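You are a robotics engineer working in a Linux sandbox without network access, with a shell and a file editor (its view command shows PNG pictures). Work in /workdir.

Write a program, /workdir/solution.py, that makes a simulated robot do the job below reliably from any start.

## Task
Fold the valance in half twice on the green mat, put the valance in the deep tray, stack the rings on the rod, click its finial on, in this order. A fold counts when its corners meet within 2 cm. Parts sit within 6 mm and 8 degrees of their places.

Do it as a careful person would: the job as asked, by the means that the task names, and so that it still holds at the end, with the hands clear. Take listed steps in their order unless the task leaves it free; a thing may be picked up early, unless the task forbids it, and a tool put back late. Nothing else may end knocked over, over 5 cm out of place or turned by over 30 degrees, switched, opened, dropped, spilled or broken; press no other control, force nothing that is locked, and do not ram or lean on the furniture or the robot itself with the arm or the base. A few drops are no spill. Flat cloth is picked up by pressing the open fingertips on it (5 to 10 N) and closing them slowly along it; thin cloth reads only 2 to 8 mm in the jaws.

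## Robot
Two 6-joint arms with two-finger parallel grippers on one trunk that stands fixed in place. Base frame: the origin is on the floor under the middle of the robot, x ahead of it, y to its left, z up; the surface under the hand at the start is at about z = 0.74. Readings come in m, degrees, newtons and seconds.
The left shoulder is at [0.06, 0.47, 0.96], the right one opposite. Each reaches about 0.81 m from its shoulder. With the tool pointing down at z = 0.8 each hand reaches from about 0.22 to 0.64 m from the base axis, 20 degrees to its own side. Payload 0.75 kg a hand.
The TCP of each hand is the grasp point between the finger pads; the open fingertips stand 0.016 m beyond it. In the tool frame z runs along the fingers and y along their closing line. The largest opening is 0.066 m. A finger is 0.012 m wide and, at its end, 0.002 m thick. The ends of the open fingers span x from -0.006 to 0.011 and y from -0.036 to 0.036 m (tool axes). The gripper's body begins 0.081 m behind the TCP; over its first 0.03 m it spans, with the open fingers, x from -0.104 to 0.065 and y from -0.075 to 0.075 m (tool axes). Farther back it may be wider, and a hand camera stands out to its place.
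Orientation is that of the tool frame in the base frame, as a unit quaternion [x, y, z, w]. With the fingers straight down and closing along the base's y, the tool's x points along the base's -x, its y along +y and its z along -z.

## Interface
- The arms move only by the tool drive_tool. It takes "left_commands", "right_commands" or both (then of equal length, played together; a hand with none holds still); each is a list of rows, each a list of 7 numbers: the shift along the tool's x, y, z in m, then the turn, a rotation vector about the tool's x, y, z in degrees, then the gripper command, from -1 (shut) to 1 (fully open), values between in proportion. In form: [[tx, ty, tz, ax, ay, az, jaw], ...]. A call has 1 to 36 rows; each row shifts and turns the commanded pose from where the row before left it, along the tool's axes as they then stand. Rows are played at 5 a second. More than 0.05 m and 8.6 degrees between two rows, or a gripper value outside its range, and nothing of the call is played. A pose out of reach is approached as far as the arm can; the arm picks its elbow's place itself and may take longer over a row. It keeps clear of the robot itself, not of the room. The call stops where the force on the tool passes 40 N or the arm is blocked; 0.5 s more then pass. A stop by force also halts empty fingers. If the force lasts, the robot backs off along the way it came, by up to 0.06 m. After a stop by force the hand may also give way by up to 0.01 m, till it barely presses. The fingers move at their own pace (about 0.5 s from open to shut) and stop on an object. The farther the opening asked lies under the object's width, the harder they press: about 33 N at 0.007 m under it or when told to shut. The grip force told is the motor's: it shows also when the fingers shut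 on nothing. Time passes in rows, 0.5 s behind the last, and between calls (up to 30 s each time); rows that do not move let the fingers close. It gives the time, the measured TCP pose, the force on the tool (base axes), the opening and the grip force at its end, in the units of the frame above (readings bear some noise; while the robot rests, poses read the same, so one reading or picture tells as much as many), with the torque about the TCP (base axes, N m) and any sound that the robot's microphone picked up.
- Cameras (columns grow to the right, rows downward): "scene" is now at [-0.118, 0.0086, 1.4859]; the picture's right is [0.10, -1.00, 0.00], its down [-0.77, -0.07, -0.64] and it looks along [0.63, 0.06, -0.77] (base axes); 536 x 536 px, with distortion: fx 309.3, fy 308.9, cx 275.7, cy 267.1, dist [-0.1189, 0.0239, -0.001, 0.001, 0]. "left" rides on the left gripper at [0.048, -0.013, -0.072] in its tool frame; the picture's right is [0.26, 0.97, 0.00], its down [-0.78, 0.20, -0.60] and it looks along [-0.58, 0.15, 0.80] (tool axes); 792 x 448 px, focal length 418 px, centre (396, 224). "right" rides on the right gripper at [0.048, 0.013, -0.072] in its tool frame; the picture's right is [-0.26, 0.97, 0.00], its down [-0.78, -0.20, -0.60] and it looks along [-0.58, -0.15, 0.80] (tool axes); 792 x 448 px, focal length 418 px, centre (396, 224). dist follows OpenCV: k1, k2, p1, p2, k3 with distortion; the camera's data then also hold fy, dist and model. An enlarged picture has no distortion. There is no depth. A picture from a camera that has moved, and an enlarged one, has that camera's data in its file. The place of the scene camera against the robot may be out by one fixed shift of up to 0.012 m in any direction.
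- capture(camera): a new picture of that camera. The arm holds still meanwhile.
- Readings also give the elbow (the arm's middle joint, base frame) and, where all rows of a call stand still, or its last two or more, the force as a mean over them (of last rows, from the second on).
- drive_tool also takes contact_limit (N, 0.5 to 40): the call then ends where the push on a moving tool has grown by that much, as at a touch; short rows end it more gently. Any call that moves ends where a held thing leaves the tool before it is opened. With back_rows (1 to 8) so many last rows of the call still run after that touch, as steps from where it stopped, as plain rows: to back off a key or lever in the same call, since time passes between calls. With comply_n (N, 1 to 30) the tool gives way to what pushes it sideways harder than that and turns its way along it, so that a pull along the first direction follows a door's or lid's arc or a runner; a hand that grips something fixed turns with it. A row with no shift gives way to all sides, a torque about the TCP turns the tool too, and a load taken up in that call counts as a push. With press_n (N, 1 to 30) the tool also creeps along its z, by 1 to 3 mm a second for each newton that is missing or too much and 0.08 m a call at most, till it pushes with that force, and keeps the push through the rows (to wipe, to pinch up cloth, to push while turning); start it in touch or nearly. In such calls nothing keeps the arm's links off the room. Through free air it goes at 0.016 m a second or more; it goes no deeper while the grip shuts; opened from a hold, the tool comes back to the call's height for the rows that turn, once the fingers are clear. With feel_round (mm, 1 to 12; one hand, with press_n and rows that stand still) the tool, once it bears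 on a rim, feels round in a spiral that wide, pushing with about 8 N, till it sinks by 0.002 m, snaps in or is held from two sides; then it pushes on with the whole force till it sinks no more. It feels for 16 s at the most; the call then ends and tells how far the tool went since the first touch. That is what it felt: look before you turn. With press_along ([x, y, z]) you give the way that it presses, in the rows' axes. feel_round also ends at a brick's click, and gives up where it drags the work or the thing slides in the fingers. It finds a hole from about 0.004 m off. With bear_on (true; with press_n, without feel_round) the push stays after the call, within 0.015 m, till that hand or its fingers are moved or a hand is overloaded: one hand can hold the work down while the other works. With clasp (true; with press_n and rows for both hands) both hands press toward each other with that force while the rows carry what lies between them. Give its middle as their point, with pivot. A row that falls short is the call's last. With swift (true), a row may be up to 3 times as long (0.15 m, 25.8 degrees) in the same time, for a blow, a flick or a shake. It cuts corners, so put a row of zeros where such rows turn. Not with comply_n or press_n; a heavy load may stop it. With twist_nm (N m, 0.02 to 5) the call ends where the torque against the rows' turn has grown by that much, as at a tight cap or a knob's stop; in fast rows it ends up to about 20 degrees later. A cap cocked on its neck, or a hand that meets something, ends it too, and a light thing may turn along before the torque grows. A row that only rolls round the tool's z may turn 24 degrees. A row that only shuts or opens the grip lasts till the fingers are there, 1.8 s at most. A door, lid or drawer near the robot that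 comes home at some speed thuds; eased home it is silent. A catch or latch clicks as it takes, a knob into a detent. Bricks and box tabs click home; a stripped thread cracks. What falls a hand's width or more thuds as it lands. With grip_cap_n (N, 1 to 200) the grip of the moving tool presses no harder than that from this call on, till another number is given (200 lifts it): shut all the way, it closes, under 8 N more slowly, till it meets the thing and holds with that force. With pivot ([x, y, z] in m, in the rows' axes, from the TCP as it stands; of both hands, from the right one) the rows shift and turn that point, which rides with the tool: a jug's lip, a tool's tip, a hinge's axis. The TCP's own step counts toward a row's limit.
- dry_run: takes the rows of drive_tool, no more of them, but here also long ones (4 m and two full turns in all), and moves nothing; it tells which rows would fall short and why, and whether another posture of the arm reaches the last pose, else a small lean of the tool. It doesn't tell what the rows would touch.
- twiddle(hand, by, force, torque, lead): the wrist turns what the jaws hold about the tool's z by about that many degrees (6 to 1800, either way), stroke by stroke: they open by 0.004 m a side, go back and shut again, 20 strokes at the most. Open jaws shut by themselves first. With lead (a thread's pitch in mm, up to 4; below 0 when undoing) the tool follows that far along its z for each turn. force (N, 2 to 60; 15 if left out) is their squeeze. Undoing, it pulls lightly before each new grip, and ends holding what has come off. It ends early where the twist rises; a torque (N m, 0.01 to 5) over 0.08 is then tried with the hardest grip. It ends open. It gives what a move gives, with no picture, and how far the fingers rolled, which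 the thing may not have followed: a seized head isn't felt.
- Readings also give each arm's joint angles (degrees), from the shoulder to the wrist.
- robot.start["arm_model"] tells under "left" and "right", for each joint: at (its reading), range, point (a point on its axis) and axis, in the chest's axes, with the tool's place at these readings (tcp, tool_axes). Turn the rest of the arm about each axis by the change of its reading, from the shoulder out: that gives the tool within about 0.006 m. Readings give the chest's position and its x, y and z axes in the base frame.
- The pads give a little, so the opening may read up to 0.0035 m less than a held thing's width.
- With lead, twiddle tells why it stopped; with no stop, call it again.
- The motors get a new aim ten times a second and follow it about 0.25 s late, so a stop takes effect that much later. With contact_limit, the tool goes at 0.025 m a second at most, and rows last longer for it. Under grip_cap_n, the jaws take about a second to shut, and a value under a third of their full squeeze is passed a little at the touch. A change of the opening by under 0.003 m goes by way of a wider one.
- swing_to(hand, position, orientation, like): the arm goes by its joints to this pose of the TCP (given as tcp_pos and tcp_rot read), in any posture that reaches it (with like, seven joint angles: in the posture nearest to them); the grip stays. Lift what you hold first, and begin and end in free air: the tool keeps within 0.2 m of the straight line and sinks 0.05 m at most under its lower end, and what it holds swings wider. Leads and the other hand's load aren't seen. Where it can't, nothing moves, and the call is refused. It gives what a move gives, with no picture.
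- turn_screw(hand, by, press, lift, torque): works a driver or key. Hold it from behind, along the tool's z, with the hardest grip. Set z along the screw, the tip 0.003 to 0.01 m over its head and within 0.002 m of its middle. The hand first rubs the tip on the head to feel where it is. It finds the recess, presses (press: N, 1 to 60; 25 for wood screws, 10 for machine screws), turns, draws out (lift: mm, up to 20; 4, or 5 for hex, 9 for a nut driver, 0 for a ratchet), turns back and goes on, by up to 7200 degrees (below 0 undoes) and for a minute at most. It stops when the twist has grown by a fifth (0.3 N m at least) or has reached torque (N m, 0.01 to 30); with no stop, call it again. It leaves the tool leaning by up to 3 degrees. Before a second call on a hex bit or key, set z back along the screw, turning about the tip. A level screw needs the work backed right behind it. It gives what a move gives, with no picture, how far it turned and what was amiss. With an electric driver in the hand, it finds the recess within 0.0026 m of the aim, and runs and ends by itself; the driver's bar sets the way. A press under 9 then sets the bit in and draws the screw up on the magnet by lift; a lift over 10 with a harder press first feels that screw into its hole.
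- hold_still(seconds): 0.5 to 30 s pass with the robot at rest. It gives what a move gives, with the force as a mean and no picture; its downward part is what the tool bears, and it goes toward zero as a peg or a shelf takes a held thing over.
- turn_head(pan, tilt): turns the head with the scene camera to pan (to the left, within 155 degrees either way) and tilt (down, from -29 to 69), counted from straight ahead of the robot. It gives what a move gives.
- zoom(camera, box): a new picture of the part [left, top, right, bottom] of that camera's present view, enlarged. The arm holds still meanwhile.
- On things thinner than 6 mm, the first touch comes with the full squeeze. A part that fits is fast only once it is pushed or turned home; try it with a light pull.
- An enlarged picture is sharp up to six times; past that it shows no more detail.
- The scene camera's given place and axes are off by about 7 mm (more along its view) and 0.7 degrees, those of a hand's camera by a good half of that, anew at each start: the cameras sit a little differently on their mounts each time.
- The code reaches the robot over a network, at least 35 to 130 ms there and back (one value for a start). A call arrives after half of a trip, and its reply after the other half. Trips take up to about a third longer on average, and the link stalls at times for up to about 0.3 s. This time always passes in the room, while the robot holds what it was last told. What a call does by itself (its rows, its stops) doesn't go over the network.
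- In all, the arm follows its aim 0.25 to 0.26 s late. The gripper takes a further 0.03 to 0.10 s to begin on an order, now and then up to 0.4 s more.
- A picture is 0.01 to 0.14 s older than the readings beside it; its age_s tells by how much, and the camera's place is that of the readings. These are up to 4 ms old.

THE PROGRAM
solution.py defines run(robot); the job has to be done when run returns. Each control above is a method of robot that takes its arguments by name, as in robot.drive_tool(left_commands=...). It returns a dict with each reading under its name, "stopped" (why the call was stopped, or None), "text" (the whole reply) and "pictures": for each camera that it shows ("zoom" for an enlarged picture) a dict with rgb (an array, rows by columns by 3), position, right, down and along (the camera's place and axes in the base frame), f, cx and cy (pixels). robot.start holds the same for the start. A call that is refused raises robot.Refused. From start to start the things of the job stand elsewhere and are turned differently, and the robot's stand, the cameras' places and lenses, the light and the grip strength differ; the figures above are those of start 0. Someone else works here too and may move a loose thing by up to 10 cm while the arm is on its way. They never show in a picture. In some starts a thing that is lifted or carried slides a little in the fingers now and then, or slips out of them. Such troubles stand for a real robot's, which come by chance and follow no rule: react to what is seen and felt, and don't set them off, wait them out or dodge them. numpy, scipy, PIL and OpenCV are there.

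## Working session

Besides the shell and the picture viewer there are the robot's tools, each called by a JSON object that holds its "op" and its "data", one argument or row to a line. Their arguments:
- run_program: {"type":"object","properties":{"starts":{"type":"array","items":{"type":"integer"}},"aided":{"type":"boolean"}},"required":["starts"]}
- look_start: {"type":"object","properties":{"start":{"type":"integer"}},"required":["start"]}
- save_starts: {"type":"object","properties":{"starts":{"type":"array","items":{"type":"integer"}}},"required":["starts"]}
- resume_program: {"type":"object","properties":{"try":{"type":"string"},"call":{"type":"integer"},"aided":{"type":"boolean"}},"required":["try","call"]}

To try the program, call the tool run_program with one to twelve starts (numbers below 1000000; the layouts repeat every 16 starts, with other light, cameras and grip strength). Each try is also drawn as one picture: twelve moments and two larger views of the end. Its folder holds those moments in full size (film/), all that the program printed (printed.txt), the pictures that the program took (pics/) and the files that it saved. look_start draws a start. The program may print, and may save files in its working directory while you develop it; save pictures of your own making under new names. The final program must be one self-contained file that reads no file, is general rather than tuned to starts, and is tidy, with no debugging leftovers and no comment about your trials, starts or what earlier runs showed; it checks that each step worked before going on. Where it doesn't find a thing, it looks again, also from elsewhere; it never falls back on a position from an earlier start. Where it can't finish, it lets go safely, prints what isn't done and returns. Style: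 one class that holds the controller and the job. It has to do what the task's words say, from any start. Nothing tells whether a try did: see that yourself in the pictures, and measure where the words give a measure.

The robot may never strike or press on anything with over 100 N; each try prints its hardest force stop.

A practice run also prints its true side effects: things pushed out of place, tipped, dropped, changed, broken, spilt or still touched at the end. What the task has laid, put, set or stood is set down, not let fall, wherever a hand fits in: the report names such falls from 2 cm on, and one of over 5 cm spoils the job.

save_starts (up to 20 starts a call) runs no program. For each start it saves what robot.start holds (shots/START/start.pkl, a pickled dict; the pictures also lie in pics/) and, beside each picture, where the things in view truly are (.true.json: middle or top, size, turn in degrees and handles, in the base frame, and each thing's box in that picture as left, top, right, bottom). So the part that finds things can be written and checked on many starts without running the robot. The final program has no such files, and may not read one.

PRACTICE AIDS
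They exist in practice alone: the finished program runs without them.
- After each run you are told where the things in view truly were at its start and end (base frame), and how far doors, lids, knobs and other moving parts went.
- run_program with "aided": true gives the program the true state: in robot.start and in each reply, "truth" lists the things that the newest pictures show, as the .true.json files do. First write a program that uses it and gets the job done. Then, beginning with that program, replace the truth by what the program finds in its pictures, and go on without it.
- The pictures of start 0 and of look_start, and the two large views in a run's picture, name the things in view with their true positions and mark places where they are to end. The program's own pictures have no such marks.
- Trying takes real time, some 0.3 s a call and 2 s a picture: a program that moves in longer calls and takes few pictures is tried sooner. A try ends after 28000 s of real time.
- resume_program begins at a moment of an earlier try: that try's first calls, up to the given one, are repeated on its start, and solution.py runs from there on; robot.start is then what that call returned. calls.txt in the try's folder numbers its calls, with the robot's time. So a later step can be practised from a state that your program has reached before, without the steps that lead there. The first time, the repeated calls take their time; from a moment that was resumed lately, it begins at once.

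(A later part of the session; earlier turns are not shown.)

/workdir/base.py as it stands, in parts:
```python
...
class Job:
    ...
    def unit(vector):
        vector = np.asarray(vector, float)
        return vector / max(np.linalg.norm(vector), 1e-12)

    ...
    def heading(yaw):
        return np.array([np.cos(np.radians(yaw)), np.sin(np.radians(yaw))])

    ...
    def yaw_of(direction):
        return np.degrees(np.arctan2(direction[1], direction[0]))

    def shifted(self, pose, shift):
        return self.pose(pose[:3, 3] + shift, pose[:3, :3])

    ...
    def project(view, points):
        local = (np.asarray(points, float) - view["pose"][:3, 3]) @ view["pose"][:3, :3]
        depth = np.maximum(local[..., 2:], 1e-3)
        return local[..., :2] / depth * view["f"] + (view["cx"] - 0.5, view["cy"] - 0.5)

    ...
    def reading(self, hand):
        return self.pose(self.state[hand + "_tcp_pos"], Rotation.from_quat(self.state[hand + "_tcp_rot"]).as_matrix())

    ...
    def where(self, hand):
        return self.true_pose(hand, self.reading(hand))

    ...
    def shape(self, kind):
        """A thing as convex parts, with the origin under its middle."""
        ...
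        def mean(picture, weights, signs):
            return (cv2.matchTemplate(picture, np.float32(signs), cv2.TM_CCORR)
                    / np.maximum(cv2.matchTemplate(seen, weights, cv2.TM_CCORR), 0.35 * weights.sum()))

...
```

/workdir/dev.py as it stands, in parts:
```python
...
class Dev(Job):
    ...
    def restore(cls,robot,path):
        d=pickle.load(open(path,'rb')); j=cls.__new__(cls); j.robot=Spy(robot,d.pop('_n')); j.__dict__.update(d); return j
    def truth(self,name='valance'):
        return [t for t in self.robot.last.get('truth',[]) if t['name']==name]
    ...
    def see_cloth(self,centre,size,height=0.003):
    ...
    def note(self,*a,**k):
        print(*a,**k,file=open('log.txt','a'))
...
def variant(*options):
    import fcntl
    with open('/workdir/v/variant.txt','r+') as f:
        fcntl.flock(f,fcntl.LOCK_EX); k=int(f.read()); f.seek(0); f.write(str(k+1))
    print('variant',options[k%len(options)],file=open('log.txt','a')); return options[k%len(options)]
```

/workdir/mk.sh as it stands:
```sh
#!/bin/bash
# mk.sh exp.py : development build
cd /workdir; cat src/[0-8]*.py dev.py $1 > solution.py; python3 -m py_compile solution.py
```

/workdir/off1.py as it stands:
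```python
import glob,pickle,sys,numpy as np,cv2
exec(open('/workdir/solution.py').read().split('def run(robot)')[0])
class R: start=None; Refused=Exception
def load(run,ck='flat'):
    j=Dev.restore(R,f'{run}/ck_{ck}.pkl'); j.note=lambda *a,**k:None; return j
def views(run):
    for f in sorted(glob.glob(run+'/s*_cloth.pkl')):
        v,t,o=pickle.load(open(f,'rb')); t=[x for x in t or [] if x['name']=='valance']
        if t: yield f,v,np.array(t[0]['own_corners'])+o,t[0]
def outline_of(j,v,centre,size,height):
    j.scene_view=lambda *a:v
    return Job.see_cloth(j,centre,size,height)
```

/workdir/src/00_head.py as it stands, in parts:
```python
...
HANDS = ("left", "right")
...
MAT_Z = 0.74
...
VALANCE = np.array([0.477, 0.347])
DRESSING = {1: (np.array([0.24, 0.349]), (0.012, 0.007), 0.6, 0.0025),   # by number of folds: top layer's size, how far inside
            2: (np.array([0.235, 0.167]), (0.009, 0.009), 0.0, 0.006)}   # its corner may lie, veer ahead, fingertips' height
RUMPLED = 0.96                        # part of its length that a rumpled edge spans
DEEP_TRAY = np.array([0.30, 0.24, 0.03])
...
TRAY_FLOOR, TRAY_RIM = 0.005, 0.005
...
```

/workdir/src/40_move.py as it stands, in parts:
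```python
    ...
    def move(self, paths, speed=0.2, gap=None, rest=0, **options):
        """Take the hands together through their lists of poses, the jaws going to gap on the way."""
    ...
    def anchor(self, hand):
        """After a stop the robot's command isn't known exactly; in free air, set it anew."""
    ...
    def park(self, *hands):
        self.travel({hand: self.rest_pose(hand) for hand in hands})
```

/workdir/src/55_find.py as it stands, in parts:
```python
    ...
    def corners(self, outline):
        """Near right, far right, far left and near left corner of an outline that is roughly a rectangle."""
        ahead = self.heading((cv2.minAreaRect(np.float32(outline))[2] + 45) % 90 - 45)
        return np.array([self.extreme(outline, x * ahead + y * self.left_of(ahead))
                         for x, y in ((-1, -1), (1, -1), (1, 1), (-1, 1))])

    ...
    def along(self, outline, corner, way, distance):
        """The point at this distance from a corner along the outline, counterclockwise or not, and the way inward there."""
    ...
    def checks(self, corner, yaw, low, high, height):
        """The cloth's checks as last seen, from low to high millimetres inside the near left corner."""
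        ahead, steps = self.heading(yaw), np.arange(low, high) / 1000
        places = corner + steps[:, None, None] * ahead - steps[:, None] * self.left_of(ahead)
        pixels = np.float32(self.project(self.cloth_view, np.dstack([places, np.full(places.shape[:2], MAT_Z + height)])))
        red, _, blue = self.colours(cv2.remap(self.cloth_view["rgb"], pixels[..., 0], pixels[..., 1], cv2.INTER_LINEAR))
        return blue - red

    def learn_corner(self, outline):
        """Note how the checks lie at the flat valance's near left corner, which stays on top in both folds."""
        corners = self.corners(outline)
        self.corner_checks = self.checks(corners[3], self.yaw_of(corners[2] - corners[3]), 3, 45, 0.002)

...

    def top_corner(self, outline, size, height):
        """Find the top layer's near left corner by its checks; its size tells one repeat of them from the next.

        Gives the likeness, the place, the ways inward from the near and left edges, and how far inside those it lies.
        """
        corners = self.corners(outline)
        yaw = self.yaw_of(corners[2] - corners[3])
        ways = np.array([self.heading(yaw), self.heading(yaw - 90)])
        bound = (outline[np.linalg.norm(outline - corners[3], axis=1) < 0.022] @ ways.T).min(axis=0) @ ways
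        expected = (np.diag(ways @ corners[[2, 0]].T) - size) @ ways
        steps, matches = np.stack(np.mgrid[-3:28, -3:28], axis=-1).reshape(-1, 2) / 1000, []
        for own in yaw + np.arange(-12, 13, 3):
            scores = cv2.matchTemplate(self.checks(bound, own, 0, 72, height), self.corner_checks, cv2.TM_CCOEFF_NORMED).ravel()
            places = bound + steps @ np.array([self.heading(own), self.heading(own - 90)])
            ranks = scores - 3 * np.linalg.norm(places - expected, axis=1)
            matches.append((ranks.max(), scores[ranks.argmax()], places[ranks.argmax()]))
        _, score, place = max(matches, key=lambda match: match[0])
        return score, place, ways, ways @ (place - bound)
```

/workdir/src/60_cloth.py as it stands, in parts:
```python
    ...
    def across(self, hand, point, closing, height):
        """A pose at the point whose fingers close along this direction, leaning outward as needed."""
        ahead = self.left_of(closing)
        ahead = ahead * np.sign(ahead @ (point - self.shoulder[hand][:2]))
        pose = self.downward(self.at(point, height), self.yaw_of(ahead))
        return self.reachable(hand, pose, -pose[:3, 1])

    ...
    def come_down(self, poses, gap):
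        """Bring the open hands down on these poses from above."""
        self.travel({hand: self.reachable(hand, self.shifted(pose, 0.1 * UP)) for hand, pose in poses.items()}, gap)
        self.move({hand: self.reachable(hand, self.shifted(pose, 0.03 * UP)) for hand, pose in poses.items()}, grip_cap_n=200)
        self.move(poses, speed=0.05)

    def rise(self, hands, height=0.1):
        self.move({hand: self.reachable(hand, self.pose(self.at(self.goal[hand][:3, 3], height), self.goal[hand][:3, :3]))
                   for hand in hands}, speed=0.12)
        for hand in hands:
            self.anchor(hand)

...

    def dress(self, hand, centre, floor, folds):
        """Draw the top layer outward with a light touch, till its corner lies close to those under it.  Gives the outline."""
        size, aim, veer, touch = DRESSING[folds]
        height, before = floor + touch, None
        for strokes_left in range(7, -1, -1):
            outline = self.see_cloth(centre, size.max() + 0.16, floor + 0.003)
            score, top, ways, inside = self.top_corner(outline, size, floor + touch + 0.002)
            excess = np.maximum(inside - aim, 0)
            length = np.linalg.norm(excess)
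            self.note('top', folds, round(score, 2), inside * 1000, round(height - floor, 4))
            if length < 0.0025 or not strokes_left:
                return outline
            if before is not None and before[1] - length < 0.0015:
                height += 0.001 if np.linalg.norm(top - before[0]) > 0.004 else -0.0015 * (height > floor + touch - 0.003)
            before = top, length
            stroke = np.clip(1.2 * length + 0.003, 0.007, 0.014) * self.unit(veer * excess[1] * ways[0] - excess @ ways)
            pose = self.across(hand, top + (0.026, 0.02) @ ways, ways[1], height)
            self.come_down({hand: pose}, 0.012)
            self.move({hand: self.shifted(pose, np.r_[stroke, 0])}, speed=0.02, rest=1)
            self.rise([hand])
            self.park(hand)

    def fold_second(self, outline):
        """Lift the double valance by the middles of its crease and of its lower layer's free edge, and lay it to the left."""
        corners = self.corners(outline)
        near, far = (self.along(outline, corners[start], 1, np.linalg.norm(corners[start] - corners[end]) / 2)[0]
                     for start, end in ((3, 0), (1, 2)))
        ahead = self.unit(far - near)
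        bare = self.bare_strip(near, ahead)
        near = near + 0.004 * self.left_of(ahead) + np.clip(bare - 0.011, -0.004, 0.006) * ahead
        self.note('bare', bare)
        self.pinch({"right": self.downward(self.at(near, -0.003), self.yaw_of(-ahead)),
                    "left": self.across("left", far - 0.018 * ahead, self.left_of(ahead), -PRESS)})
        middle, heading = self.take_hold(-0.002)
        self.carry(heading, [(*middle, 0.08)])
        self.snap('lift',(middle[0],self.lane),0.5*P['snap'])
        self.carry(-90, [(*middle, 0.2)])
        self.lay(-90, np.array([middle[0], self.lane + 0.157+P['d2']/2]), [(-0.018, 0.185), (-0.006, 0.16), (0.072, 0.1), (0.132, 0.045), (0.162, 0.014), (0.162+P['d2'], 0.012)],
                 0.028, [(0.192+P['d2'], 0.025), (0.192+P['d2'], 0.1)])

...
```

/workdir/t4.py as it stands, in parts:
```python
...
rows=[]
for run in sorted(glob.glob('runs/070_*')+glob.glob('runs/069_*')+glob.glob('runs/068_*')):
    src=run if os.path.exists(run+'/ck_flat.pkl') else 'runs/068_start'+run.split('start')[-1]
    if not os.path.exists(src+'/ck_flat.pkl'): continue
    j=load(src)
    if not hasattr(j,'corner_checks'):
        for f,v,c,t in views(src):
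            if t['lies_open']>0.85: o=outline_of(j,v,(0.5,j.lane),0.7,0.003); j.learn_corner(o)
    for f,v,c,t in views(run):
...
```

```bash
cd /workdir; cat src/70_rings.py; cat src/53_locate.py
```

```text
    # ------------------------------------------------------------------ rings and finial

    def survey(self):
        """Park the left hand and note the rod, the rings on it, the small tray, the wall and the loose parts."""
        self.park("left")
        centre = np.array([0.48, 0.42])
        view = self.scene_view(self.at(centre, 0), 0.65)
        rod = self.find(view, "rod", centre, 0.3, pixel=0.001)
        if rod is None:
            rod = self.search("rod")
        if rod is None:
            raise Failed("the rod is not to be seen")
        self.rod = rod
        self.ring_tray = self.find_tray(view, "ring tray", np.array([0.36, 0.36]))
        rgb, places = self.top_view(view, (0.5, 0.6), 0.4, pixel=0.002)
        self.wall = places[0, np.argmax(self.is_mat(rgb).mean(axis=0) > 0.3), 1] + 0.012
        self.count_rings()
        view = self.without(view, "rod", self.at(self.rod, 0))
        self.loose = [(kind, place) for kind in PARTS for score, place, _ in self.locate(view, kind, centre, 0.3, 0.002, pixel=0.001)
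                      if score > LIKE_ENOUGH[kind] and place[1] < self.wall - 0.02]

    def count_rings(self):
        """Count the rings on the rod: each shows a little more brown beside the shaft than the one under it."""
        view = self.scene_view(self.at(self.rod, 0.04), 0.2)
        likeness = self.likeness("ring", view["rgb"], 0.0004)[0]
        for _ in range(2):
            rod = self.find(view, "rod", self.rod, 0.008)
            self.rod = self.rod if rod is None else rod
            covered = self.silhouette(view, self.shape("rod")[2:], self.at(self.rod, 0))
            for self.stacked in range(7):
                ring = self.silhouette(view, self.shape("ring"), self.at(self.rod, BASE_HEIGHT + self.stacked * RING_HEIGHT))
                if likeness[ring > covered].sum() <= 0:
                    break
                covered |= ring

    def search(self, kind, wide=True):
        """Look for a thing from elsewhere: behind the rod and over the mat with the hand camera, and all over with the head."""
        spots = [] if kind == "rod" else [(self.rod + (0.09, 0.02), -60)]
        if wide:
            spots += [((x, y), -20) for x in (0.33, 0.52, 0.7) for y in (0.48, 0.28, 0.08)]
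        for spot, yaw in spots:
            pose = self.downward(self.at(spot, 0), yaw) @ self.pose((0.09, 0, -0.16))
            pose[0, 3] = max(pose[0, 3], 0.26)
            self.move({"left": self.reachable("left", pose)}, speed=0.25, rest=1)
            view = self.hand_view("left")
            if kind != "rod":
                view = self.without(view, "rod", self.at(self.rod, 0))
            for score, place, _ in self.locate(view, kind, np.array(spot), 0.12, pixel=0.001):
                if score > LIKE_ENOUGH[kind] + 0.15 and not self.given_up(place):
                    return place
        return None

    def given_up(self, place):
        return sum(np.linalg.norm(place - other) < 0.015 for other in self.misses) >= 3

    def in_ring_tray(self, places):
        """How far places lie inside the small tray's outer edge."""
        if self.ring_tray is None:
            return np.full(np.shape(places)[:-1], -1.0)
        centre, yaw = self.ring_tray
        return (RING_TRAY[:2] / 2 - np.abs((places - centre) @ self.turn(np.radians(yaw) * UP)[:2, :2])).min(axis=-1)

    def floor_at(self, place):
        """Height of what a part at this place lies on."""
        return TRAY_FLOOR * (self.in_ring_tray(place) > 0)

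    def rim_room(self, pose, gap, place):
        """How far the fingertips stay from the small tray's rim, on the side of the part at place."""
        tips = np.array([(x, y * (gap / 2 + 0.002), 0, 1) for x in (-0.006, 0.006) for y in (-1, 1)]) @ pose.T
        if tips[:, 2].min() > MAT_Z + RING_TRAY[2] + 0.001:
            return 1.0
        inside = self.in_ring_tray(tips[:, :2])
        return inside.min() - TRAY_RIM if self.floor_at(place) else -inside.max()

    def crowding(self, pose, gap, place):
        """How close the left hand comes, at this pose, to all but the part at place."""
        fingers = [(x * (0.006 + 0.2 * up), y * (gap / 2 + 0.003 + 0.4 * up), -up)
                   for up in np.arange(0, 0.1, 0.01) for x in (-1, 0, 1) for y in (-1, 1)]
        body = [(x, y, -0.097) for x in np.linspace(-0.107, 0.062, 10) for y in np.linspace(-0.075, 0.075, 9)]
        camera = [(x, y, -0.078) for x in (0.035, 0.06) for y in (-0.035, -0.013, 0.01)]
        points = np.array(fingers + body + camera) @ pose[:3, :3].T + pose[:3, 3] - MAT_Z * UP
        posts = [(*self.rod, BASE_RADIUS, BASE_HEIGHT), (*self.rod, SHAFT_RADIUS, PEG_TOP)]
        posts += [(*other, PARTS[kind][0], 2 * PARTS[kind][1] + self.floor_at(other))
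                  for kind, other in self.loose if np.linalg.norm(other - place) > 0.025]
        posts = np.array(posts)[:, None]
        room = np.maximum(np.linalg.norm(points[:, :2] - posts[..., :2], axis=2) - posts[..., 2], points[:, 2] - posts[..., 3])
        cost = 10 * max(0.016 - min(room.min(), self.wall - points[:, 1].max()), 0)
        cost += 10 * max(0.178 - points[points[:, 2] < 0.13, 0].min(initial=1), 0)
        return cost + 3 * np.clip(0.005 - self.rim_room(pose, gap, place), 0, 0.007)

    def grasp_pose(self, kind, place, yaw, lean):
        """The pose that has the part's widest girth between the pads and the fingertips just off the floor."""
        middle, clearance = PARTS[kind][1:]
        pose = self.downward(self.at(place, self.floor_at(place) + middle), yaw, lean)
        return self.shifted(pose, (middle - clearance - 0.005 * np.linalg.norm(pose[:2, 2])) / -pose[2, 2] * pose[:3, 2])

    def hover_pose(self, grasp):
        """A pose above all things from which the hand camera has the place of a grasp between the fingers."""
        hover = grasp @ self.pose((0.04, 0, -0.11))
        hover[2, 3] = MAT_Z + PEG_TOP + 0.025
        return hover

    def choose_grasp(self, kind, place, gap):
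        """The yaw and lean that keep the hand clear of other things and let it reach both the part and the rod."""
        upright = self.downward(self.at(self.rod, PEG_TOP + 0.012), self.bearing("left", self.rod))
        needed = self.apart(upright, self.reachable("left", upright))[1]
        choices = []
        for yaw in range(-110, 111, 10):
            for lean in (-10, -5, 0, 3, 6, 10, 15, 20, 25, 30, 35):
                grasp = self.grasp_pose(kind, place, yaw, lean)
                poses = [self.hover_pose(grasp), self.shifted(grasp, 0.03 * UP), grasp]
                if max(self.wrist_span("left", pose) for pose in poses) <= REACH:
                    cost = sum(self.crowding(pose, gap, place) for pose in poses[::2])
                    cost += 0.00005 * abs(yaw - self.bearing("left", place)) + 0.00003 * (lean - needed) ** 2
                    choices.append((cost + (0.003 if kind == "finial" else 0.0005) * max(needed - lean, 0), yaw, lean, poses))
        for _, yaw, lean, poses in sorted(choices, key=lambda choice: choice[0])[:25]:
            if self.can_reach("left", poses):
                return yaw, lean
        return None

    def holds(self, kind):
        return abs(self.state["left_finger_gap"] - 2 * PARTS[kind][0] + 0.001) < 0.005

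    def nudge(self, grasp, shift):
        """Put the shut fingertips into a ring and slide it along."""
        path = [self.shifted(grasp, np.r_[part * shift, height]) for part, height in ((0, 0.1), (0, 0.03), (0, 0.001), (1, 0.001))]
        self.move({"left": [self.reachable("left", pose) for pose in path[:2]]}, speed=0.15, gap=0.002)
        self.move({"left": [self.reachable("left", pose) for pose in path[2:]]}, speed=0.04, rest=1)
        self.move({"left": [self.reachable("left", self.shifted(grasp, np.r_[0.85 * shift, height])) for height in (0.001, 0.1)]},
                  speed=0.15)

    def pick_up(self, kind, place):
        """Take a part with the left hand.  Gives the hand's pose there and the place of the part's foot in the hand, or None."""
        gap = 2 * PARTS[kind][0] + 0.012
        angles = self.choose_grasp(kind, place, gap)
        self.note(kind, place*1000, angles)
        if angles is None:
            return None
        self.move({"left": self.hover_pose(self.grasp_pose(kind, place, *angles))}, speed=0.25, gap=gap, rest=1)
        view = self.without(self.hand_view("left"), "rod", self.at(self.rod, 0))
        self.dbh(kind, view, place)
        place = self.find(view, kind, place, 0.02, self.floor_at(place))
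        if place is None:
            self.note('not there'); self.snap('nothere',size=0,hands=['left'])
            return None
        grasp = self.grasp_pose(kind, place, *angles)
        if kind == "ring" and self.floor_at(place) and self.rim_room(grasp, gap, place) < 0.001:
            self.note('nudge')
            self.nudge(grasp, 0.032 * self.unit(self.ring_tray[0] - place))
            return None
        above = self.reachable("left", self.shifted(grasp, 0.1 * UP))
        self.move({"left": [above, self.shifted(grasp, 0.03 * UP)]}, speed=0.15)
        self.move({"left": grasp}, speed=0.05, rest=1)
        self.settle(["left"], 0.0015, 1)
        for cap in (12, 200):
            self.grip(["left"], 0.0, grip_cap_n=cap)
        taken, held = self.where("left"), self.holds(kind)
        if not held:
            self.st('missed',['left'])
            self.grip(["left"], gap)
        self.move({"left": [self.shifted(grasp, 0.03 * UP), above]}, speed=0.15)
        self.anchor("left")
        foot = self.at(place, self.floor_at(place))
        return (grasp, np.linalg.inv(taken) @ self.pose(foot, self.turn(np.radians(angles[0]) * UP))) if held else None

    def over_rod(self, held, height, back=0.0):
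        """The hand's pose that holds a part upright with its foot at this height on the rod's axis, or short of it."""
        frame = self.pose(self.at(self.rod, height), self.turn(np.radians(self.bearing("left", self.rod)) * UP))
        frame = frame @ self.pose((-back, 0, 0))
        for lean in np.radians(np.arange(30)):
            pose = frame @ self.pose(axes=self.turn((0, -lean, 0))) @ np.linalg.inv(held)
            if self.wrist_span("left", pose) <= REACH:
                break
        return pose

    def take_aim(self, kind, held):
        """Look from just short of the rod at both it and the part.  Gives the part's place in the hand, or None."""
        self.move({"left": self.over_rod(held, PEG_TOP + 0.02, 0.08 if kind == "ring" else 0.14)}, rest=1)
        view = self.hand_view("left")
        hand = view["pose"] @ np.linalg.inv(self.mounted(view["mount"], self.errors["left"])) @ self.pose(TIP)
        foot = (hand @ held)[:3, 3]
        ray, matches = self.unit(foot - view["pose"][:3, 3]), []
        for slide in np.arange(-0.005, 0.0091, 0.001):
            near = foot + slide * ray
            matches += [(score - 4 * abs(slide), np.r_[place, near[2]])
                        for score, place, _ in self.locate(view, kind, near, 0.01, near[2] - MAT_Z, pixel=0.0003)]
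        score, foot = max(matches, key=lambda match: match[0], default=(0, None))
        self.note(np.array([m[0] for m in matches])*100)
        if score < LIKE_ENOUGH[kind] or not self.holds(kind):
            return None
        rod = self.find(self.without(view, kind, foot), "rod", self.rod, 0.015)
        self.dbg(kind, view, hand, held, foot, rod)
        if rod is None:
            return None
        self.rod = rod
        return self.pose((np.linalg.inv(hand) @ np.r_[foot, 1])[:3], held[:3, :3])

    def put_back(self, kind, grasp):
        """Set what the left hand holds down where it was taken."""
        self.move({"left": [self.reachable("left", self.shifted(grasp, 0.11 * UP)), self.shifted(grasp, 0.03 * UP)]})
        self.move({"left": self.shifted(grasp, 0.001 * UP)}, speed=0.05, rest=1)
        self.grip(["left"], 2 * PARTS[kind][0] + 0.012, 2)
        self.move({"left": self.reachable("left", self.shifted(grasp, 0.11 * UP))}, speed=0.15)

    def bring(self, kind, place):
        """Fetch a part and hold it just over the rod's peg.  Gives where the hand took it and its pose in the hand, or None."""
        self.misses.append(place)
        taken = self.pick_up(kind, place)
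        if taken is None:
            return None
        grasp, held = taken
        for _ in range(3):
            aimed = self.take_aim(kind, held)
            if aimed is not None:
                self.move({"left": [self.over_rod(aimed, PEG_TOP + lift) for lift in (0.015, 0.003)]}, speed=0.1)
                self.settle(["left"], 0.0007)
            if not self.holds(kind):
                break
            if aimed is not None:
                return grasp, aimed
            self.survey()
        if self.state["left_finger_gap"] > 0.003:
            self.put_back(kind, grasp)
        return None

    def leave_rod(self, kind, held):
        self.grip(["left"], 2 * PARTS[kind][0] + 0.014, 2)
        self.move({"left": [self.over_rod(held, height) for height in (SHAFT_TOP, PEG_TOP + 0.035)]}, speed=0.15)

    def stack_rings(self):
        expected = 0
        for _ in range(20):
            self.survey()
            rings = [place for kind, place in self.loose if kind == "ring" and not self.given_up(place)]
            expected = max(expected, self.stacked + len(rings))
            self.note('rings', self.stacked, len(rings))
            place = max(rings, key=lambda ring: ring[0]) if rings else self.search("ring", wide=self.stacked < expected)
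            if place is None:
                break
            brought = self.bring("ring", place)
            if brought is not None:
                held = brought[1]
                heights = SHAFT_TOP - 0.008, BASE_HEIGHT + self.stacked * RING_HEIGHT + 0.001
                self.move({"left": [self.over_rod(held, height) for height in heights]}, speed=0.05, rest=1)
                self.st('ring down',['left'])
                self.leave_rod("ring", held)
        if self.stacked < expected or not expected:
            raise Failed(f"only {self.stacked} rings are on the rod")

    def finial_is_on(self):
        self.park("left")
        view = self.scene_view(self.at(self.rod, SHAFT_TOP), 0.2)
        return self.find(view, "finial", self.rod, 0.005, SHAFT_TOP) is not None

    def find_peg(self, held):
        """Lower the finial over the peg, trying round about while it stands on it.  Gives its place in the hand, or None."""
        for x, y in ((0, 0), (3, 0), (-3, 0), (0, 3), (0, -3), (6, 0), (-6, 0)):
            tried = held @ self.pose((x / 1000, y / 1000, 0))
            self.move({"left": self.over_rod(tried, PEG_TOP + 0.003)}, speed=0.05)
            self.settle(["left"], 0.0007)
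            self.move({"left": self.over_rod(tried, SHAFT_TOP + 0.003)}, speed=0.02, rest=1)
            self.st(f'peg {x} {y} foot {((self.where("left") @ held)[2, 3]-MAT_Z)*1000:.1f}',['left'])
            if (self.where("left") @ held)[2, 3] < MAT_Z + PEG_TOP - 0.004:
                return tried
            self.move({"left": self.over_rod(tried, PEG_TOP + 0.005)}, speed=0.05)
        return None

    def press_finial(self, held):
        """Press harder and harder till the finial snaps."""
        for depth in (0.008, 0.013, 0.018):
            self.move({"left": self.over_rod(held, SHAFT_TOP - depth)}, speed=0.02, rest=1)
            self.st('press',['left'])
            if any(sound in str(self.state.get("heard")) for sound in ("snap", "click")):
                return True
        return False

    def click_finial(self):
        for _ in range(6):
            self.survey()
            balls = [place for kind, place in self.loose if kind == "finial" and not self.given_up(place)]
            place = balls[0] if balls else self.search("finial")
            if place is None:
                break
            brought = self.bring("finial", place)
            if brought is None:
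                continue
            grasp, held = brought
            held = self.find_peg(held)
            if held is None:
                self.put_back("finial", grasp)
                continue
            clicked = self.press_finial(held)
            self.move({"left": self.over_rod(held, SHAFT_TOP - 0.002)}, speed=0.05)
            self.leave_rod("finial", held)
            self.note('clicked', clicked)
            if self.finial_is_on() and clicked:
                return
        raise Failed("the finial is not clicked on")
    # ------------------------------------------------------------------ finding solid things

    @staticmethod
    def lathe(profile, angles=range(0, 360, 10)):
        """Points of a (radius, height) profile turned about the vertical."""
        return np.array([(radius * np.cos(angle), radius * np.sin(angle), height)
                         for radius, height in profile for angle in np.radians(angles)])

    def shape(self, kind):
        """A thing as convex parts, with the origin under its middle."""
        arc = np.radians(np.arange(-90, 270, 30))
        if kind == "ring":
            section = np.c_[RING_RADIUS - 0.0038 + 0.0038 * np.cos(arc), RING_HEIGHT / 2 * (1 + np.sin(arc))]
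            return [self.lathe(section, (start, start + 15)) for start in range(0, 360, 15)]
        if kind == "rod":
            stack = [(RING_RADIUS, BASE_HEIGHT), (RING_RADIUS, BASE_HEIGHT + (self.stacked - 0.3) * RING_HEIGHT)]
            return [self.lathe(profile) for profile in (
                [(BASE_RADIUS, 0), (BASE_RADIUS, BASE_HEIGHT - 0.001)], stack,
                [(SHAFT_RADIUS, 0), (SHAFT_RADIUS, SHAFT_TOP - 0.005), (0.0085, SHAFT_TOP)], [(0.004, 0), (0.004, PEG_TOP)])]
        if kind == "finial":
            return [self.lathe(FINIAL)]
        size = DEEP_TRAY if kind == "deep tray" else RING_TRAY
        return [size * [(x, y, z) for x in (-0.5, 0.5) for y in (-0.5, 0.5) for z in (0, 1)]]

    def likeness(self, kind, rgb, pixel):
        """How much each pixel looks like the thing, from -1 to 1; the dark fingers and the picture's margin say nothing."""
        red, green, blue = self.colours(rgb)
        if kind == "ring":
            browner = ndimage.white_tophat(1.5 * red - 2.5 * green, int(0.05 / pixel))
            likeness = np.min([red - green - 0.42, browner - 0.62, blue - green + 0.75], axis=0) / 0.12
        elif kind == "finial":
            likeness = np.maximum(np.min([red - green - 0.22, blue - green + 0.1, blue + 0.45], axis=0), blue - 0.6) / 0.07
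        elif kind == "rod":
            likeness = (np.hypot(red - green, blue - green) - 0.3) / 0.15
        else:
            likeness = (np.minimum(red - green, red - blue) - 0.28) / 0.15
        hidden = cv2.dilate(((red < -0.55) & (red - green > 0.2)).astype(np.uint8), self.disc(2))
        return np.clip(likeness, -1, 1) * (1 - hidden), 1.0 - hidden.astype(np.float32)

    def edges(self, rgb):
        """Strength and doubled direction of the edges in a picture, as two channels."""
        red, green, blue = self.colours(rgb)
        slopes = [cv2.Sobel(part, -1, 0, 1) + 1j * cv2.Sobel(part, -1, 1, 0)
                  for part in (2 * (red - green), 2 * (blue - green), green)]
        field = sum(slope ** 2 for slope in slopes)
        field /= (np.sqrt(np.abs(field)) + 0.1) * (np.sqrt(np.abs(field)) + 0.6)
        return np.dstack([field.real, field.imag]).astype(np.float32)

    def depth_map(self, view, parts, foot, level, pixel):
        """How many pixels each lies inside the outline that the parts, standing at foot, show in a top view at this level."""
        eye, outlines = view["pose"][:3, 3], []
        for part in parts:
            rays = part + foot - eye
            outlines.append((foot - eye - rays * (MAT_Z + level - eye[2]) / rays[:, 2:])[:, 1::-1] / pixel)
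        half = int(np.abs(np.vstack(outlines)).max()) + 8
        inside = np.zeros((3 * (2 * half + 1),) * 2, np.uint8)
        for outline in outlines:
            cv2.fillConvexPoly(inside, cv2.convexHull(np.int32(np.round(16 * (3 * (outline + half) + 1)))), 1, shift=4)
        depth = (cv2.distanceTransform(inside, cv2.DIST_L2, 5) - cv2.distanceTransform(1 - inside, cv2.DIST_L2, 5)) / 3
        return cv2.resize(depth, (2 * half + 1,) * 2, interpolation=cv2.INTER_AREA)

    def locate(self, view, kind, near, search, floor=0.0, yaws=(0.0,), pixel=0.0005):
        """The places within search of near where the view shows such a thing, as (score, place, yaw), best first."""
        parts = self.shape(kind)
        level = floor + parts[0][:, 2].mean()
        depths = [self.depth_map(view, [part @ self.turn(np.radians(yaw) * UP).T for part in parts],
                                 self.at(near, floor), level, pixel) for yaw in yaws]
        steps, most = int(search / pixel) + 1, max(map(len, depths))
        depths = [np.pad(depth, (most - len(depth)) // 2, constant_values=-9) for depth in depths]
        rgb, _ = self.top_view(view, near, (most + 2 * steps) * pixel, level, pixel)
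        (likeness, seen), edges = self.likeness(kind, rgb, pixel), self.edges(rgb)

        def mean(picture, weights, signs):
            return (cv2.matchTemplate(picture, np.float32(signs), cv2.TM_CCORR)
                    / np.maximum(cv2.matchTemplate(seen, weights, cv2.TM_CCORR), 0.35 * weights.sum()))

        scores = []
        for depth in depths:
            border, line = depth * np.exp(-depth ** 2 / 8), np.exp(-depth ** 2 / 2)
            normal = np.exp(2j * np.arctan2(*np.gradient(depth)[::-1]))
            colour = np.minimum(mean(likeness, np.abs(border), border), mean(likeness, *[np.maximum(border, 0)] * 2) + 0.2)
            outline = mean(edges * seen[..., None], line, np.dstack([line * normal.real, line * normal.imag]))
            scores.append(0.6 * colour + outline)
        best, found = np.max(scores, axis=0), []
        peaks = (best == ndimage.maximum_filter(best, int(0.03 / pixel))) & (best > 0.3)
        for row, column in np.argwhere(peaks[1:-1, 1:-1]) + 1:
            index = np.argmax([score[row, column] for score in scores])
            lines = scores[index][row - 1:row + 2, column], scores[index][row, column - 1:column + 2]
            fine = [(a - c) / min(2 * (a - 2 * b + c), -1e-6) for a, b, c in lines]
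            place = near[:2] - pixel * (np.array([row, column]) - steps + np.clip(fine, -1, 1))
            found.append((best[row, column], place, yaws[index]))
        return sorted(found, key=lambda item: -item[0])

    def silhouette(self, view, parts, foot):
        mask = np.zeros(view["rgb"].shape[:2], np.uint8)
        for part in parts:
            cv2.fillConvexPoly(mask, cv2.convexHull(np.int32(np.round(self.project(view, part + foot)))), 1)
        return mask

    def without(self, view, kind, foot):
        """The view with a thing blacked out."""
        hidden = cv2.dilate(self.silhouette(view, self.shape(kind), foot), self.disc(2))
        return dict(view, rgb=view["rgb"] * (1 - hidden)[..., None])

    def find(self, view, kind, near, search, floor=0.0, pixel=0.0005):
        """The place of the best match that is good enough, or None."""
        found = self.locate(view, kind, near, search, floor, pixel=pixel)
        return found[0][1] if found and found[0][0] > LIKE_ENOUGH[kind] else None

    def find_tray(self, view, kind, near):
        """A tray's middle and the direction of its long side in degrees, or None."""
        found = self.locate(view, kind, near, 0.2, yaws=np.arange(-90, 90, 3), pixel=0.003)
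        if found and found[0][0] > LIKE_ENOUGH[kind]:
            found = self.locate(view, kind, found[0][1], 0.01, yaws=found[0][2] + np.arange(-3, 3.1, 0.5), pixel=0.001) + found
            return found[0][1:]
        return None
```

```bash
cd /workdir; cat > t5.py <<'E'
from off1 import *
rows=[]; tiles=[]
for run in sorted(glob.glob('runs/070_*')+glob.glob('runs/069_*')+glob.glob('runs/068_*')):
    src=run if os.path.exists(run+'/ck_flat.pkl') else 'runs/068_start'+run.split('start')[-1]
    if not os.path.exists(src+'/ck_flat.pkl'): continue
    j=load(src)
    if not hasattr(j,'corner_checks'):
        for f,v,c,t in views(src):
            if t['lies_open']>0.85: o=outline_of(j,v,(0.5,j.lane),0.7,0.003); j.learn_corner(o)
    for f,v,c,t in views(run):
        if t['lies_open']>0.35: continue
        tray=c[:,1].mean()<0.1; floor=0.005*tray
        cen=c[:,:2].mean(0)+(0.12,-0.085)
        o=outline_of(j,v,cen,0.4,floor+0.003)
        s,top,ways,inside=j.top_corner(o,DRESSING[2][0],floor+0.008)
        k=j.corners(o); bound=top-inside@ways
        crease=(o[np.linalg.norm(o-(k[0]+0.03*ways[0]),axis=1)<0.03]@ways[1]).max()
        rel=(c[:,:2]-bound)@ways.T*1000
        oo=(o-bound)@ways.T*1000; oo=oo[(oo<45).all(1)]
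        rows.append(dict(run=run[5:],f=f,tray=tray,L=(crease-bound@ways[1])*1000,inside=inside*1000,rel=rel,o=oo,z=(c[:,2]-0.74-floor)*1000))
        if run.startswith('runs/070') and len(tiles)<200:
            st=(np.arange(200)/4-12)/1000
            pl=bound+st[::-1,None,None]*ways[0]+st[:,None]*ways[1]
            px=np.float32(j.project(v,np.dstack([pl,np.full(pl.shape[:2],MAT_Z+floor+0.003)])))
            im=np.clip(cv2.remap(v['rgb'],px[...,0],px[...,1],cv2.INTER_CUBIC),0,255).astype(np.uint8)[...,::-1].copy()
            Q=lambda p:(int((p[1]+12)*4),int(199-(p[0]+12)*4))
            for p in oo: cv2.circle(im,Q(p),0,(0,255,255),-1)
            for i,p in enumerate(rel): cv2.circle(im,Q(p),3,[(0,0,255),(255,0,255),(255,128,0),(0,128,255)][i],-1)
            cv2.putText(im,run.split('start')[-1]+' '+'mT'[int(tray)],(2,12),0,0.45,(0,255,255),1); tiles.append(im)
pickle.dump(rows,open('v/t5.pkl','wb'))
tiles=tiles[::2][:27]; tiles+=[tiles[0]*0]*(-len(tiles)%9)
cv2.imwrite('v/t.png',np.vstack([np.hstack(tiles[i:i+9]) for i in range(0,len(tiles),9)]))
for th in (1.5,2.5,3.5):
    e=np.array([(r['o'][r['o'][:,0]<th,1].min()-r['rel'][0,1], r['o'][r['o'][:,1]<th,0].min()-r['rel'][2,0]) for r in rows])
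    print(th,e.mean(0),e.std(0),np.abs(e-e.mean(0)).max(0))
E
python3 t5.py
```

```text
1.5 [0.3 0.3] [2.7 2.1] [11.1 17.7]
2.5 [-0.3  0. ] [2.9 2.3] [10.5 18. ]
3.5 [-0.9 -0.2] [4.2 1.3] [26.1  6.6]
```

View /workdir/v/t.png

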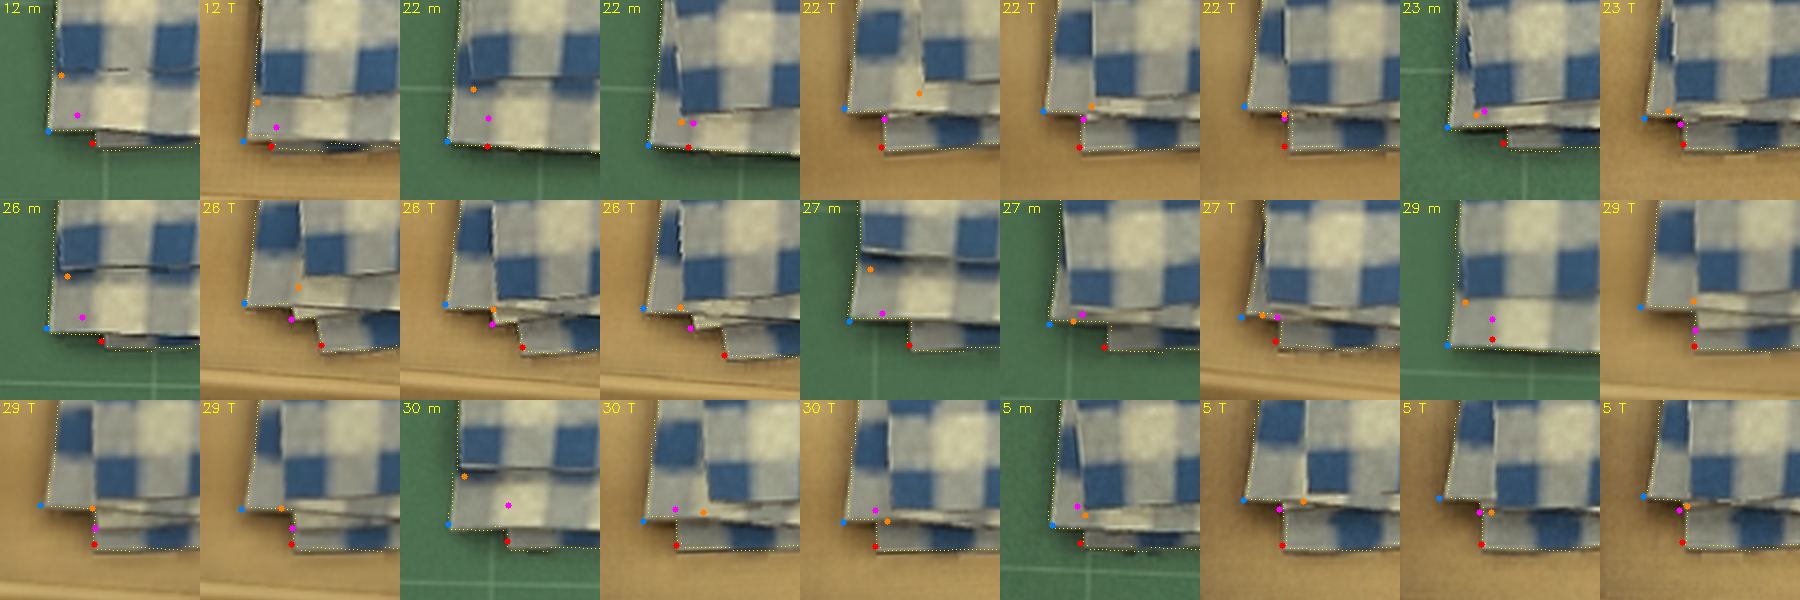

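```bash
cd /workdir; cat > t6.py <<'E'
import pickle,numpy as np
np.set_printoptions(precision=1,suppress=True,linewidth=200)
rows=pickle.load(open('v/t5.pkl','rb'))
def ext(o,d,w):
    s=o@d/np.linalg.norm(d); return o[s>s.max()-w].mean(0)
for k in (0.15,0.2,0.25,0.3,0.4):
  for w in (0.4,):
    E=[]
    for r in rows:
        o=r['o']; A=ext(o,np.array([-1,-k]),w); C=ext(o,np.array([-k,-1]),w); D=r['inside']
        P=np.c_[r['rel'],r['z']]; d=lambda a,b:np.linalg.norm(P[a]-P[b])
        tr=max(d(a,b) for a in range(4) for b in range(a))
        est=max(np.linalg.norm(A-C),np.hypot(np.linalg.norm(A-D),6),np.hypot(np.linalg.norm(C-D),4))
        E.append((np.linalg.norm(A-C),d(0,2),est,tr,*(A-r['rel'][0]),*(C-r['rel'][2])))
    E=np.array(E); m=E[:,1]>13; e=(E[:,0]-E[:,1])[m]; e2=E[:,2]-E[:,3]
    print(k,w,m.sum(),'AC %.1f %.1f [%.1f %.1f]'%(e.mean(),e.std(),e.min(),e.max()),'all %.1f %.1f [%.1f %.1f]'%(e2.mean(),e2.std(),e2.min(),e2.max()),E[m,4:].mean(0),E[m,4:].std(0))
    if k==0.2: print([(rows[i]['run'],E[i,:4].round().tolist()) for i in np.argsort(e2)[:5]])
E
python3 t6.py
```

```text
0.15 0.4 56 AC 3.6 1.2 [1.7 8.6] all 2.3 1.8 [-3.0 5.8] [-1.1  3.2  1.9  0.8] [0.6 0.8 1.3 0.8]
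0.2 0.4 56 AC 2.9 1.0 [1.1 6.5] all 2.0 1.7 [-3.4 5.3] [-1.1  2.8  1.4  0.9] [0.6 0.7 0.9 0.8]
[('068_start0', [6.0, 12.0, 13.0, 17.0]), ('068_start15', [7.0, 7.0, 14.0, 17.0]), ('070_start5', [17.0, 16.0, 20.0, 22.0]), ('068_start6', [6.0, 5.0, 18.0, 20.0]), ('070_start22', [15.0, 13.0, 22.0, 23.0])]
0.25 0.4 56 AC 2.3 1.8 [-7.8 5.1] all 1.7 1.8 [-6.4 4.5] [-1.   2.1  1.3  0.9] [0.6 1.5 0.9 0.8]
0.3 0.4 56 AC 1.5 3.4 [-12.2 4.7] all 1.3 2.2 [-8.9 4.5] [-0.8  1.4  1.3  0.9] [0.8 3.1 0.9 0.8]
0.4 0.4 56 AC -0.6 5.8 [-14.7 4.2] all 0.6 2.6 [-8.5 4.2] [-0.2 -0.5  1.1  0.9] [1.4 5.5 0.9 0.8]
```

```bash
cd /workdir; cp -r src v/src_070; python3 - <<'E'
import re
s=open('src/55_find.py').read()
a=s.index('    def top_corner(')
s=s[:a]+'''    def see_corners(self, outline, size, height):
        """The folded valance's corners at its near left, as steps inward from the near and the left edge.

        The top layer's is found by its checks, and by its size one repeat of them is told from the next; those that lie
        farthest out show in the outline.  Gives where the steps begin, their two ways, and the top, nearest and leftmost corner.
        """
        corners = self.corners(outline)
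        yaw = self.yaw_of(corners[2] - corners[3])
        ways = np.array([self.heading(yaw), self.heading(yaw - 90)])
        origin = (outline[np.linalg.norm(outline - corners[3], axis=1) < 0.022] @ ways.T).min(axis=0) @ ways
        expected = (np.diag(ways @ corners[[2, 0]].T) - size) @ ways
        steps, matches = np.stack(np.mgrid[-3:28, -3:28], axis=-1).reshape(-1, 2) / 1000, []
        for own in yaw + np.arange(-12, 13, 3):
            scores = cv2.matchTemplate(self.checks(origin, own, 0, 72, height), self.corner_checks, cv2.TM_CCOEFF_NORMED).ravel()
            places = origin + steps @ np.array([self.heading(own), self.heading(own - 90)])
            ranks = scores - 3 * np.linalg.norm(places - expected, axis=1)
            matches.append((ranks.max(), places[ranks.argmax()]))
        top = ways @ (max(matches, key=lambda match: match[0])[1] - origin) - 0.001
        edge = (outline - origin) @ ways.T
        edge = edge[edge.max(axis=1) < 0.045]
        nearest, leftmost = (edge[np.argmin(edge @ slant)] for slant in ((1, 0.2), (0.2, 1)))
        return origin, ways, top, nearest + (0.001, -0.002), leftmost - 0.001
'''
open('src/55_find.py','w').write(s)
s=open('src/60_cloth.py').read()
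a=s.index('    def dress('); b=s.index('    def fold_second(')
s=s[:a]+'''    def stroke(self, hand, point, closing, height, shift, gap):
        """Touch the cloth and draw it along."""
        pose = self.across(hand, point, closing, height)
        self.come_down({hand: pose}, gap)
        self.move({hand: self.shifted(pose, np.r_[shift, 0])}, speed=0.02, rest=1)
        self.st('stroke',[hand])
        self.rise([hand])
        self.park(hand)

    def dress(self, hand, centre, floor, folds):
        """Bring the corners together: draw the top layer along with a light touch, and tuck in one that stands out.

        Gives the outline and how far the corners then lie apart.
        """
        size, touch = FOLDED[folds], TOUCH[folds]
        height, before, stalls = floor + touch, None, 0
        for strokes_left in range(6, -1, -1):
            outline = self.see_cloth(centre, size.max() + 0.16, floor + 0.003)
            origin, ways, top, nearest, leftmost = self.see_corners(outline, size, floor + touch + 0.002)
            notch = np.linalg.norm(nearest - leftmost)
            apart = np.hypot(np.linalg.norm([nearest - top, leftmost - top], axis=1), (0.003 * folds, 0.004)).max()
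            if folds == 1:
                excess = np.maximum(top - (0.011, 0.006), 0)
                shift, done = (0.6 * excess[1], 0) - excess, np.linalg.norm(excess) < 0.0025
            else:
                shift, done = (nearest + leftmost) / 2 + 0.002 - top, apart < 0.0145
            self.note('top', folds, top * 1000, nearest * 1000, leftmost * 1000, np.array([apart, notch, height - floor]) * 1000)
            if before is not None and before[1] - apart < 0.001:
                stalls += 1
                height += 0.001 if np.linalg.norm(origin + top @ ways - before[0]) > 0.004 else -0.0015
            before = None
            if strokes_left and folds == 2 and notch > 0.0155:
                shift = (notch - 0.007) * self.unit(nearest - leftmost) @ ways
                if P['tuck']==0: self.stroke(hand, origin + (leftmost + (0.016, 0.004)) @ ways, ways[1], floor + P['th'], shift, 0.0)
                else: self.stroke(hand, origin + (top + (0.02, 0.012)) @ ways, ways[1], floor + P['th'], shift, 0.012)
            elif strokes_left and not done and (stalls < 2 or apart > 0.017):
                before = origin + top @ ways, apart
                shift = np.clip(1.2 * np.linalg.norm(shift) + 0.003, 0.007, 0.014) * self.unit(shift) @ ways
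                self.stroke(hand, origin + (top + (0.027, 0.021)) @ ways, ways[1], height, shift, 0.012)
            else:
                return outline, max(apart, notch)

'''+s[b:]
s=s.replace("np.clip(bare - 0.011, -0.004, 0.006)","np.clip(bare - 0.011, P['inset'], 0.006)")
open('src/60_cloth.py','w').write(s)
s=open('src/00_head.py').read()
a=s.index('DRESSING = '); b=s.index('RUMPLED =')
s=s[:a]+'''FOLDED = {1: np.array([0.24, 0.349]), 2: np.array([0.235, 0.167])}   # the top layer's size, by number of folds
TOUCH = {1: 0.0025, 2: 0.006}         # height of fingertips that draw along the top layer only
'''+s[b:]
open('src/00_head.py','w').write(s)
E
sed -i "s/^P={.*/P={'t1':0.004,'d1':0.015,'snap':0,'d2':0.012,'inset':0.001,'tuck':0,'th':0.0}/" dev.py
grep -n "" runs/070_start26/calls.txt | sed -n 96,112p | cut -c1-150; grep -n "" runs/070_start8/calls.txt | sed -n 134,142p | cut -c1-100
```

```text
96:96 169.0 s drive_tool
97:97 171.3 s drive_tool
98:98 173.2 s drive_tool
99:99 174.6 s drive_tool
100:100 178.9 s drive_tool
101:101 180.4 s drive_tool
102:102 182.0 s drive_tool
103:103 187.7 s drive_tool
104:104 187.8 s zoom
105:105 190.5 s drive_tool
106:106 191.5 s drive_tool
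107:107 192.6 s drive_tool
108:108 194.2 s drive_tool
109:109 195.6 s drive_tool
110:110 198.2 s drive_tool
111:111 198.2 s zoom
112:112 200.9 s drive_tool
134:134 243.4 s drive_tool
135:135 247.8 s drive_tool
136:136 249.4 s drive_tool
137:137 251.2 s drive_tool
138:138 256.9 s drive_tool
139:139 257.0 s zoom
140:140 259.9 s drive_tool
141:141 260.9 s drive_tool
142:142 262.2 s drive_tool
```

```bash
cd /workdir; python3 - <<'E'
s=open('dev.py').read()
s=s.replace("    def truth(self","""    def resync(self):
        self.state=self.robot.start
        for h in HANDS:
            self.command[h]=self.reading(h); self.goal[h]=self.where(h); self.gap[h]=self.state[h+'_finger_gap']; self.adrift.add(h); self.anchor(h)
    def truth(self""")
open('dev.py','w').write(s)
E
cat > e49.py <<'E'
def run(robot):
    s=os.getcwd().split('start')[-1].split('_')[0]
    s='26' if robot.start['t']<220 else '8'
    P.update(variant({'tuck':0,'th':0.0},{'tuck':1,'th':0.003}))
    j=Dev.restore(robot,f'/workdir/runs/070_start{s}/ck_dressed.pkl'); j.resync()
    j.stage='in'; j.dress('right',(0.40,-0.135),TRAY_FLOOR,2)
E
./mk.sh e49.py; echo -n 0 > v/variant.txt
```

```text
(no output)
```

{"op": "resume_program", "data": {
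  "try": "070_start26",
  "call": 103,
  "aided": true
}}

```text
start 26: the program ran to its end; ended at 253 s after 45 calls; force stops 0; side effects: none; picture: runs/071_start26/film.png
truly, at the start (base frame, m): valance middle [0.434, 0.111, 0.746], its own corners [[0.379, 0.089, 0.742], [0.331, -0.135, 0.745], [0.425, 0.137, 0.754], [0.553, 0.355, 0.742]], 60% lying open; green mat top [0.612, 0.119, 0.74], turned -90.0 degrees; order tray top [0.423, -0.28, 0.745], turned -83.0 degrees; curtain ring rod middle [0.515, 0.41, 0.785], turned -90.0 degrees; curtain ring middle [0.393, 0.452, 0.75], turned -167.0 degrees; curtain ring middle [0.272, 0.369, 0.75], turned -84.0 degrees; curtain ring middle [0.336, 0.447, 0.75], turned -84.0 degrees; curtain ring middle [0.271, 0.567, 0.745], turned 139.0 degrees; curtain ring middle [0.544, 0.495, 0.745], turned -46.0 degrees; ball finial middle [0.446, 0.615, 0.755], turned -19.0 degrees; curtain ring tray middle [0.338, 0.412, 0.744], turned -84.0 degrees; deep tray middle [0.423, -0.28, 0.755], turned -83.0 degrees
truly, at the end (base frame, m): valance middle [0.394, -0.141, 0.749], its own corners [[0.26, -0.104, 0.746], [0.264, -0.09, 0.747], [0.264, -0.08, 0.746], [0.27, -0.093, 0.752]], 26% lying open; green mat top [0.612, 0.119, 0.74], turned -90.0 degrees; order tray top [0.399, -0.128, 0.745], turned -90.0 degrees; curtain ring rod middle [0.515, 0.41, 0.785], turned -90.0 degrees; curtain ring middle [0.393, 0.452, 0.75], turned -167.0 degrees; curtain ring middle [0.272, 0.369, 0.75], turned -84.0 degrees; curtain ring middle [0.336, 0.447, 0.75], turned -84.0 degrees; curtain ring middle [0.271, 0.567, 0.745], turned 139.0 degrees; curtain ring middle [0.544, 0.495, 0.745], turned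 -46.0 degrees; ball finial middle [0.446, 0.615, 0.755], turned -19.0 degrees; curtain ring tray middle [0.338, 0.412, 0.744], turned -84.0 degrees; hem guide middle [0.275, -0.564, 0.748], turned -90.0 degrees; bobbin case middle [0.35, -0.52, 0.747], turned -90.0 degrees; wound bobbin middle [0.35, -0.59, 0.746], turned -90.0 degrees; bobbin cover middle [0.445, -0.525, 0.758], turned -90.0 degrees; guide thumb nut middle [0.27, -0.655, 0.745], turned -90.0 degrees
```

{"op": "resume_program", "data": {
  "try": "070_start26",
  "call": 103,
  "aided": true
}}

```text
start 26: the program ran to its end; ended at 231 s after 31 calls; force stops 0; side effects: none; picture: runs/072_start26/film.png
truly, at the start (base frame, m): valance middle [0.434, 0.111, 0.746], its own corners [[0.379, 0.089, 0.742], [0.331, -0.135, 0.745], [0.425, 0.137, 0.754], [0.553, 0.355, 0.742]], 60% lying open; green mat top [0.612, 0.119, 0.74], turned -90.0 degrees; order tray top [0.423, -0.28, 0.745], turned -83.0 degrees; curtain ring rod middle [0.515, 0.41, 0.785], turned -90.0 degrees; curtain ring middle [0.393, 0.452, 0.75], turned -167.0 degrees; curtain ring middle [0.272, 0.369, 0.75], turned -84.0 degrees; curtain ring middle [0.336, 0.447, 0.75], turned -84.0 degrees; curtain ring middle [0.271, 0.567, 0.745], turned 139.0 degrees; curtain ring middle [0.544, 0.495, 0.745], turned -46.0 degrees; ball finial middle [0.446, 0.615, 0.755], turned -19.0 degrees; curtain ring tray middle [0.338, 0.412, 0.744], turned -84.0 degrees; deep tray middle [0.423, -0.28, 0.755], turned -83.0 degrees
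truly, at the end (base frame, m): valance middle [0.4, -0.138, 0.748], its own corners [[0.27, -0.078, 0.746], [0.274, -0.074, 0.747], [0.276, -0.065, 0.747], [0.277, -0.077, 0.752]], 27% lying open; green mat top [0.612, 0.119, 0.74], turned -90.0 degrees; order tray top [0.399, -0.128, 0.745], turned -90.0 degrees; curtain ring rod middle [0.515, 0.41, 0.785], turned -90.0 degrees; curtain ring middle [0.393, 0.452, 0.75], turned -167.0 degrees; curtain ring middle [0.272, 0.369, 0.75], turned -84.0 degrees; curtain ring middle [0.336, 0.447, 0.75], turned -84.0 degrees; curtain ring middle [0.271, 0.567, 0.745], turned 139.0 degrees; curtain ring middle [0.544, 0.495, 0.745], turned -46.0 degrees; ball finial middle [0.446, 0.615, 0.755], turned -19.0 degrees; curtain ring tray middle [0.338, 0.412, 0.744], turned -84.0 degrees; hem guide middle [0.275, -0.564, 0.748], turned -90.0 degrees; bobbin case middle [0.35, -0.52, 0.747], turned -90.0 degrees; wound bobbin middle [0.35, -0.59, 0.746], turned -90.0 degrees; bobbin cover middle [0.445, -0.525, 0.758], turned -90.0 degrees; guide thumb nut middle [0.27, -0.655, 0.745], turned -90.0 degrees
```

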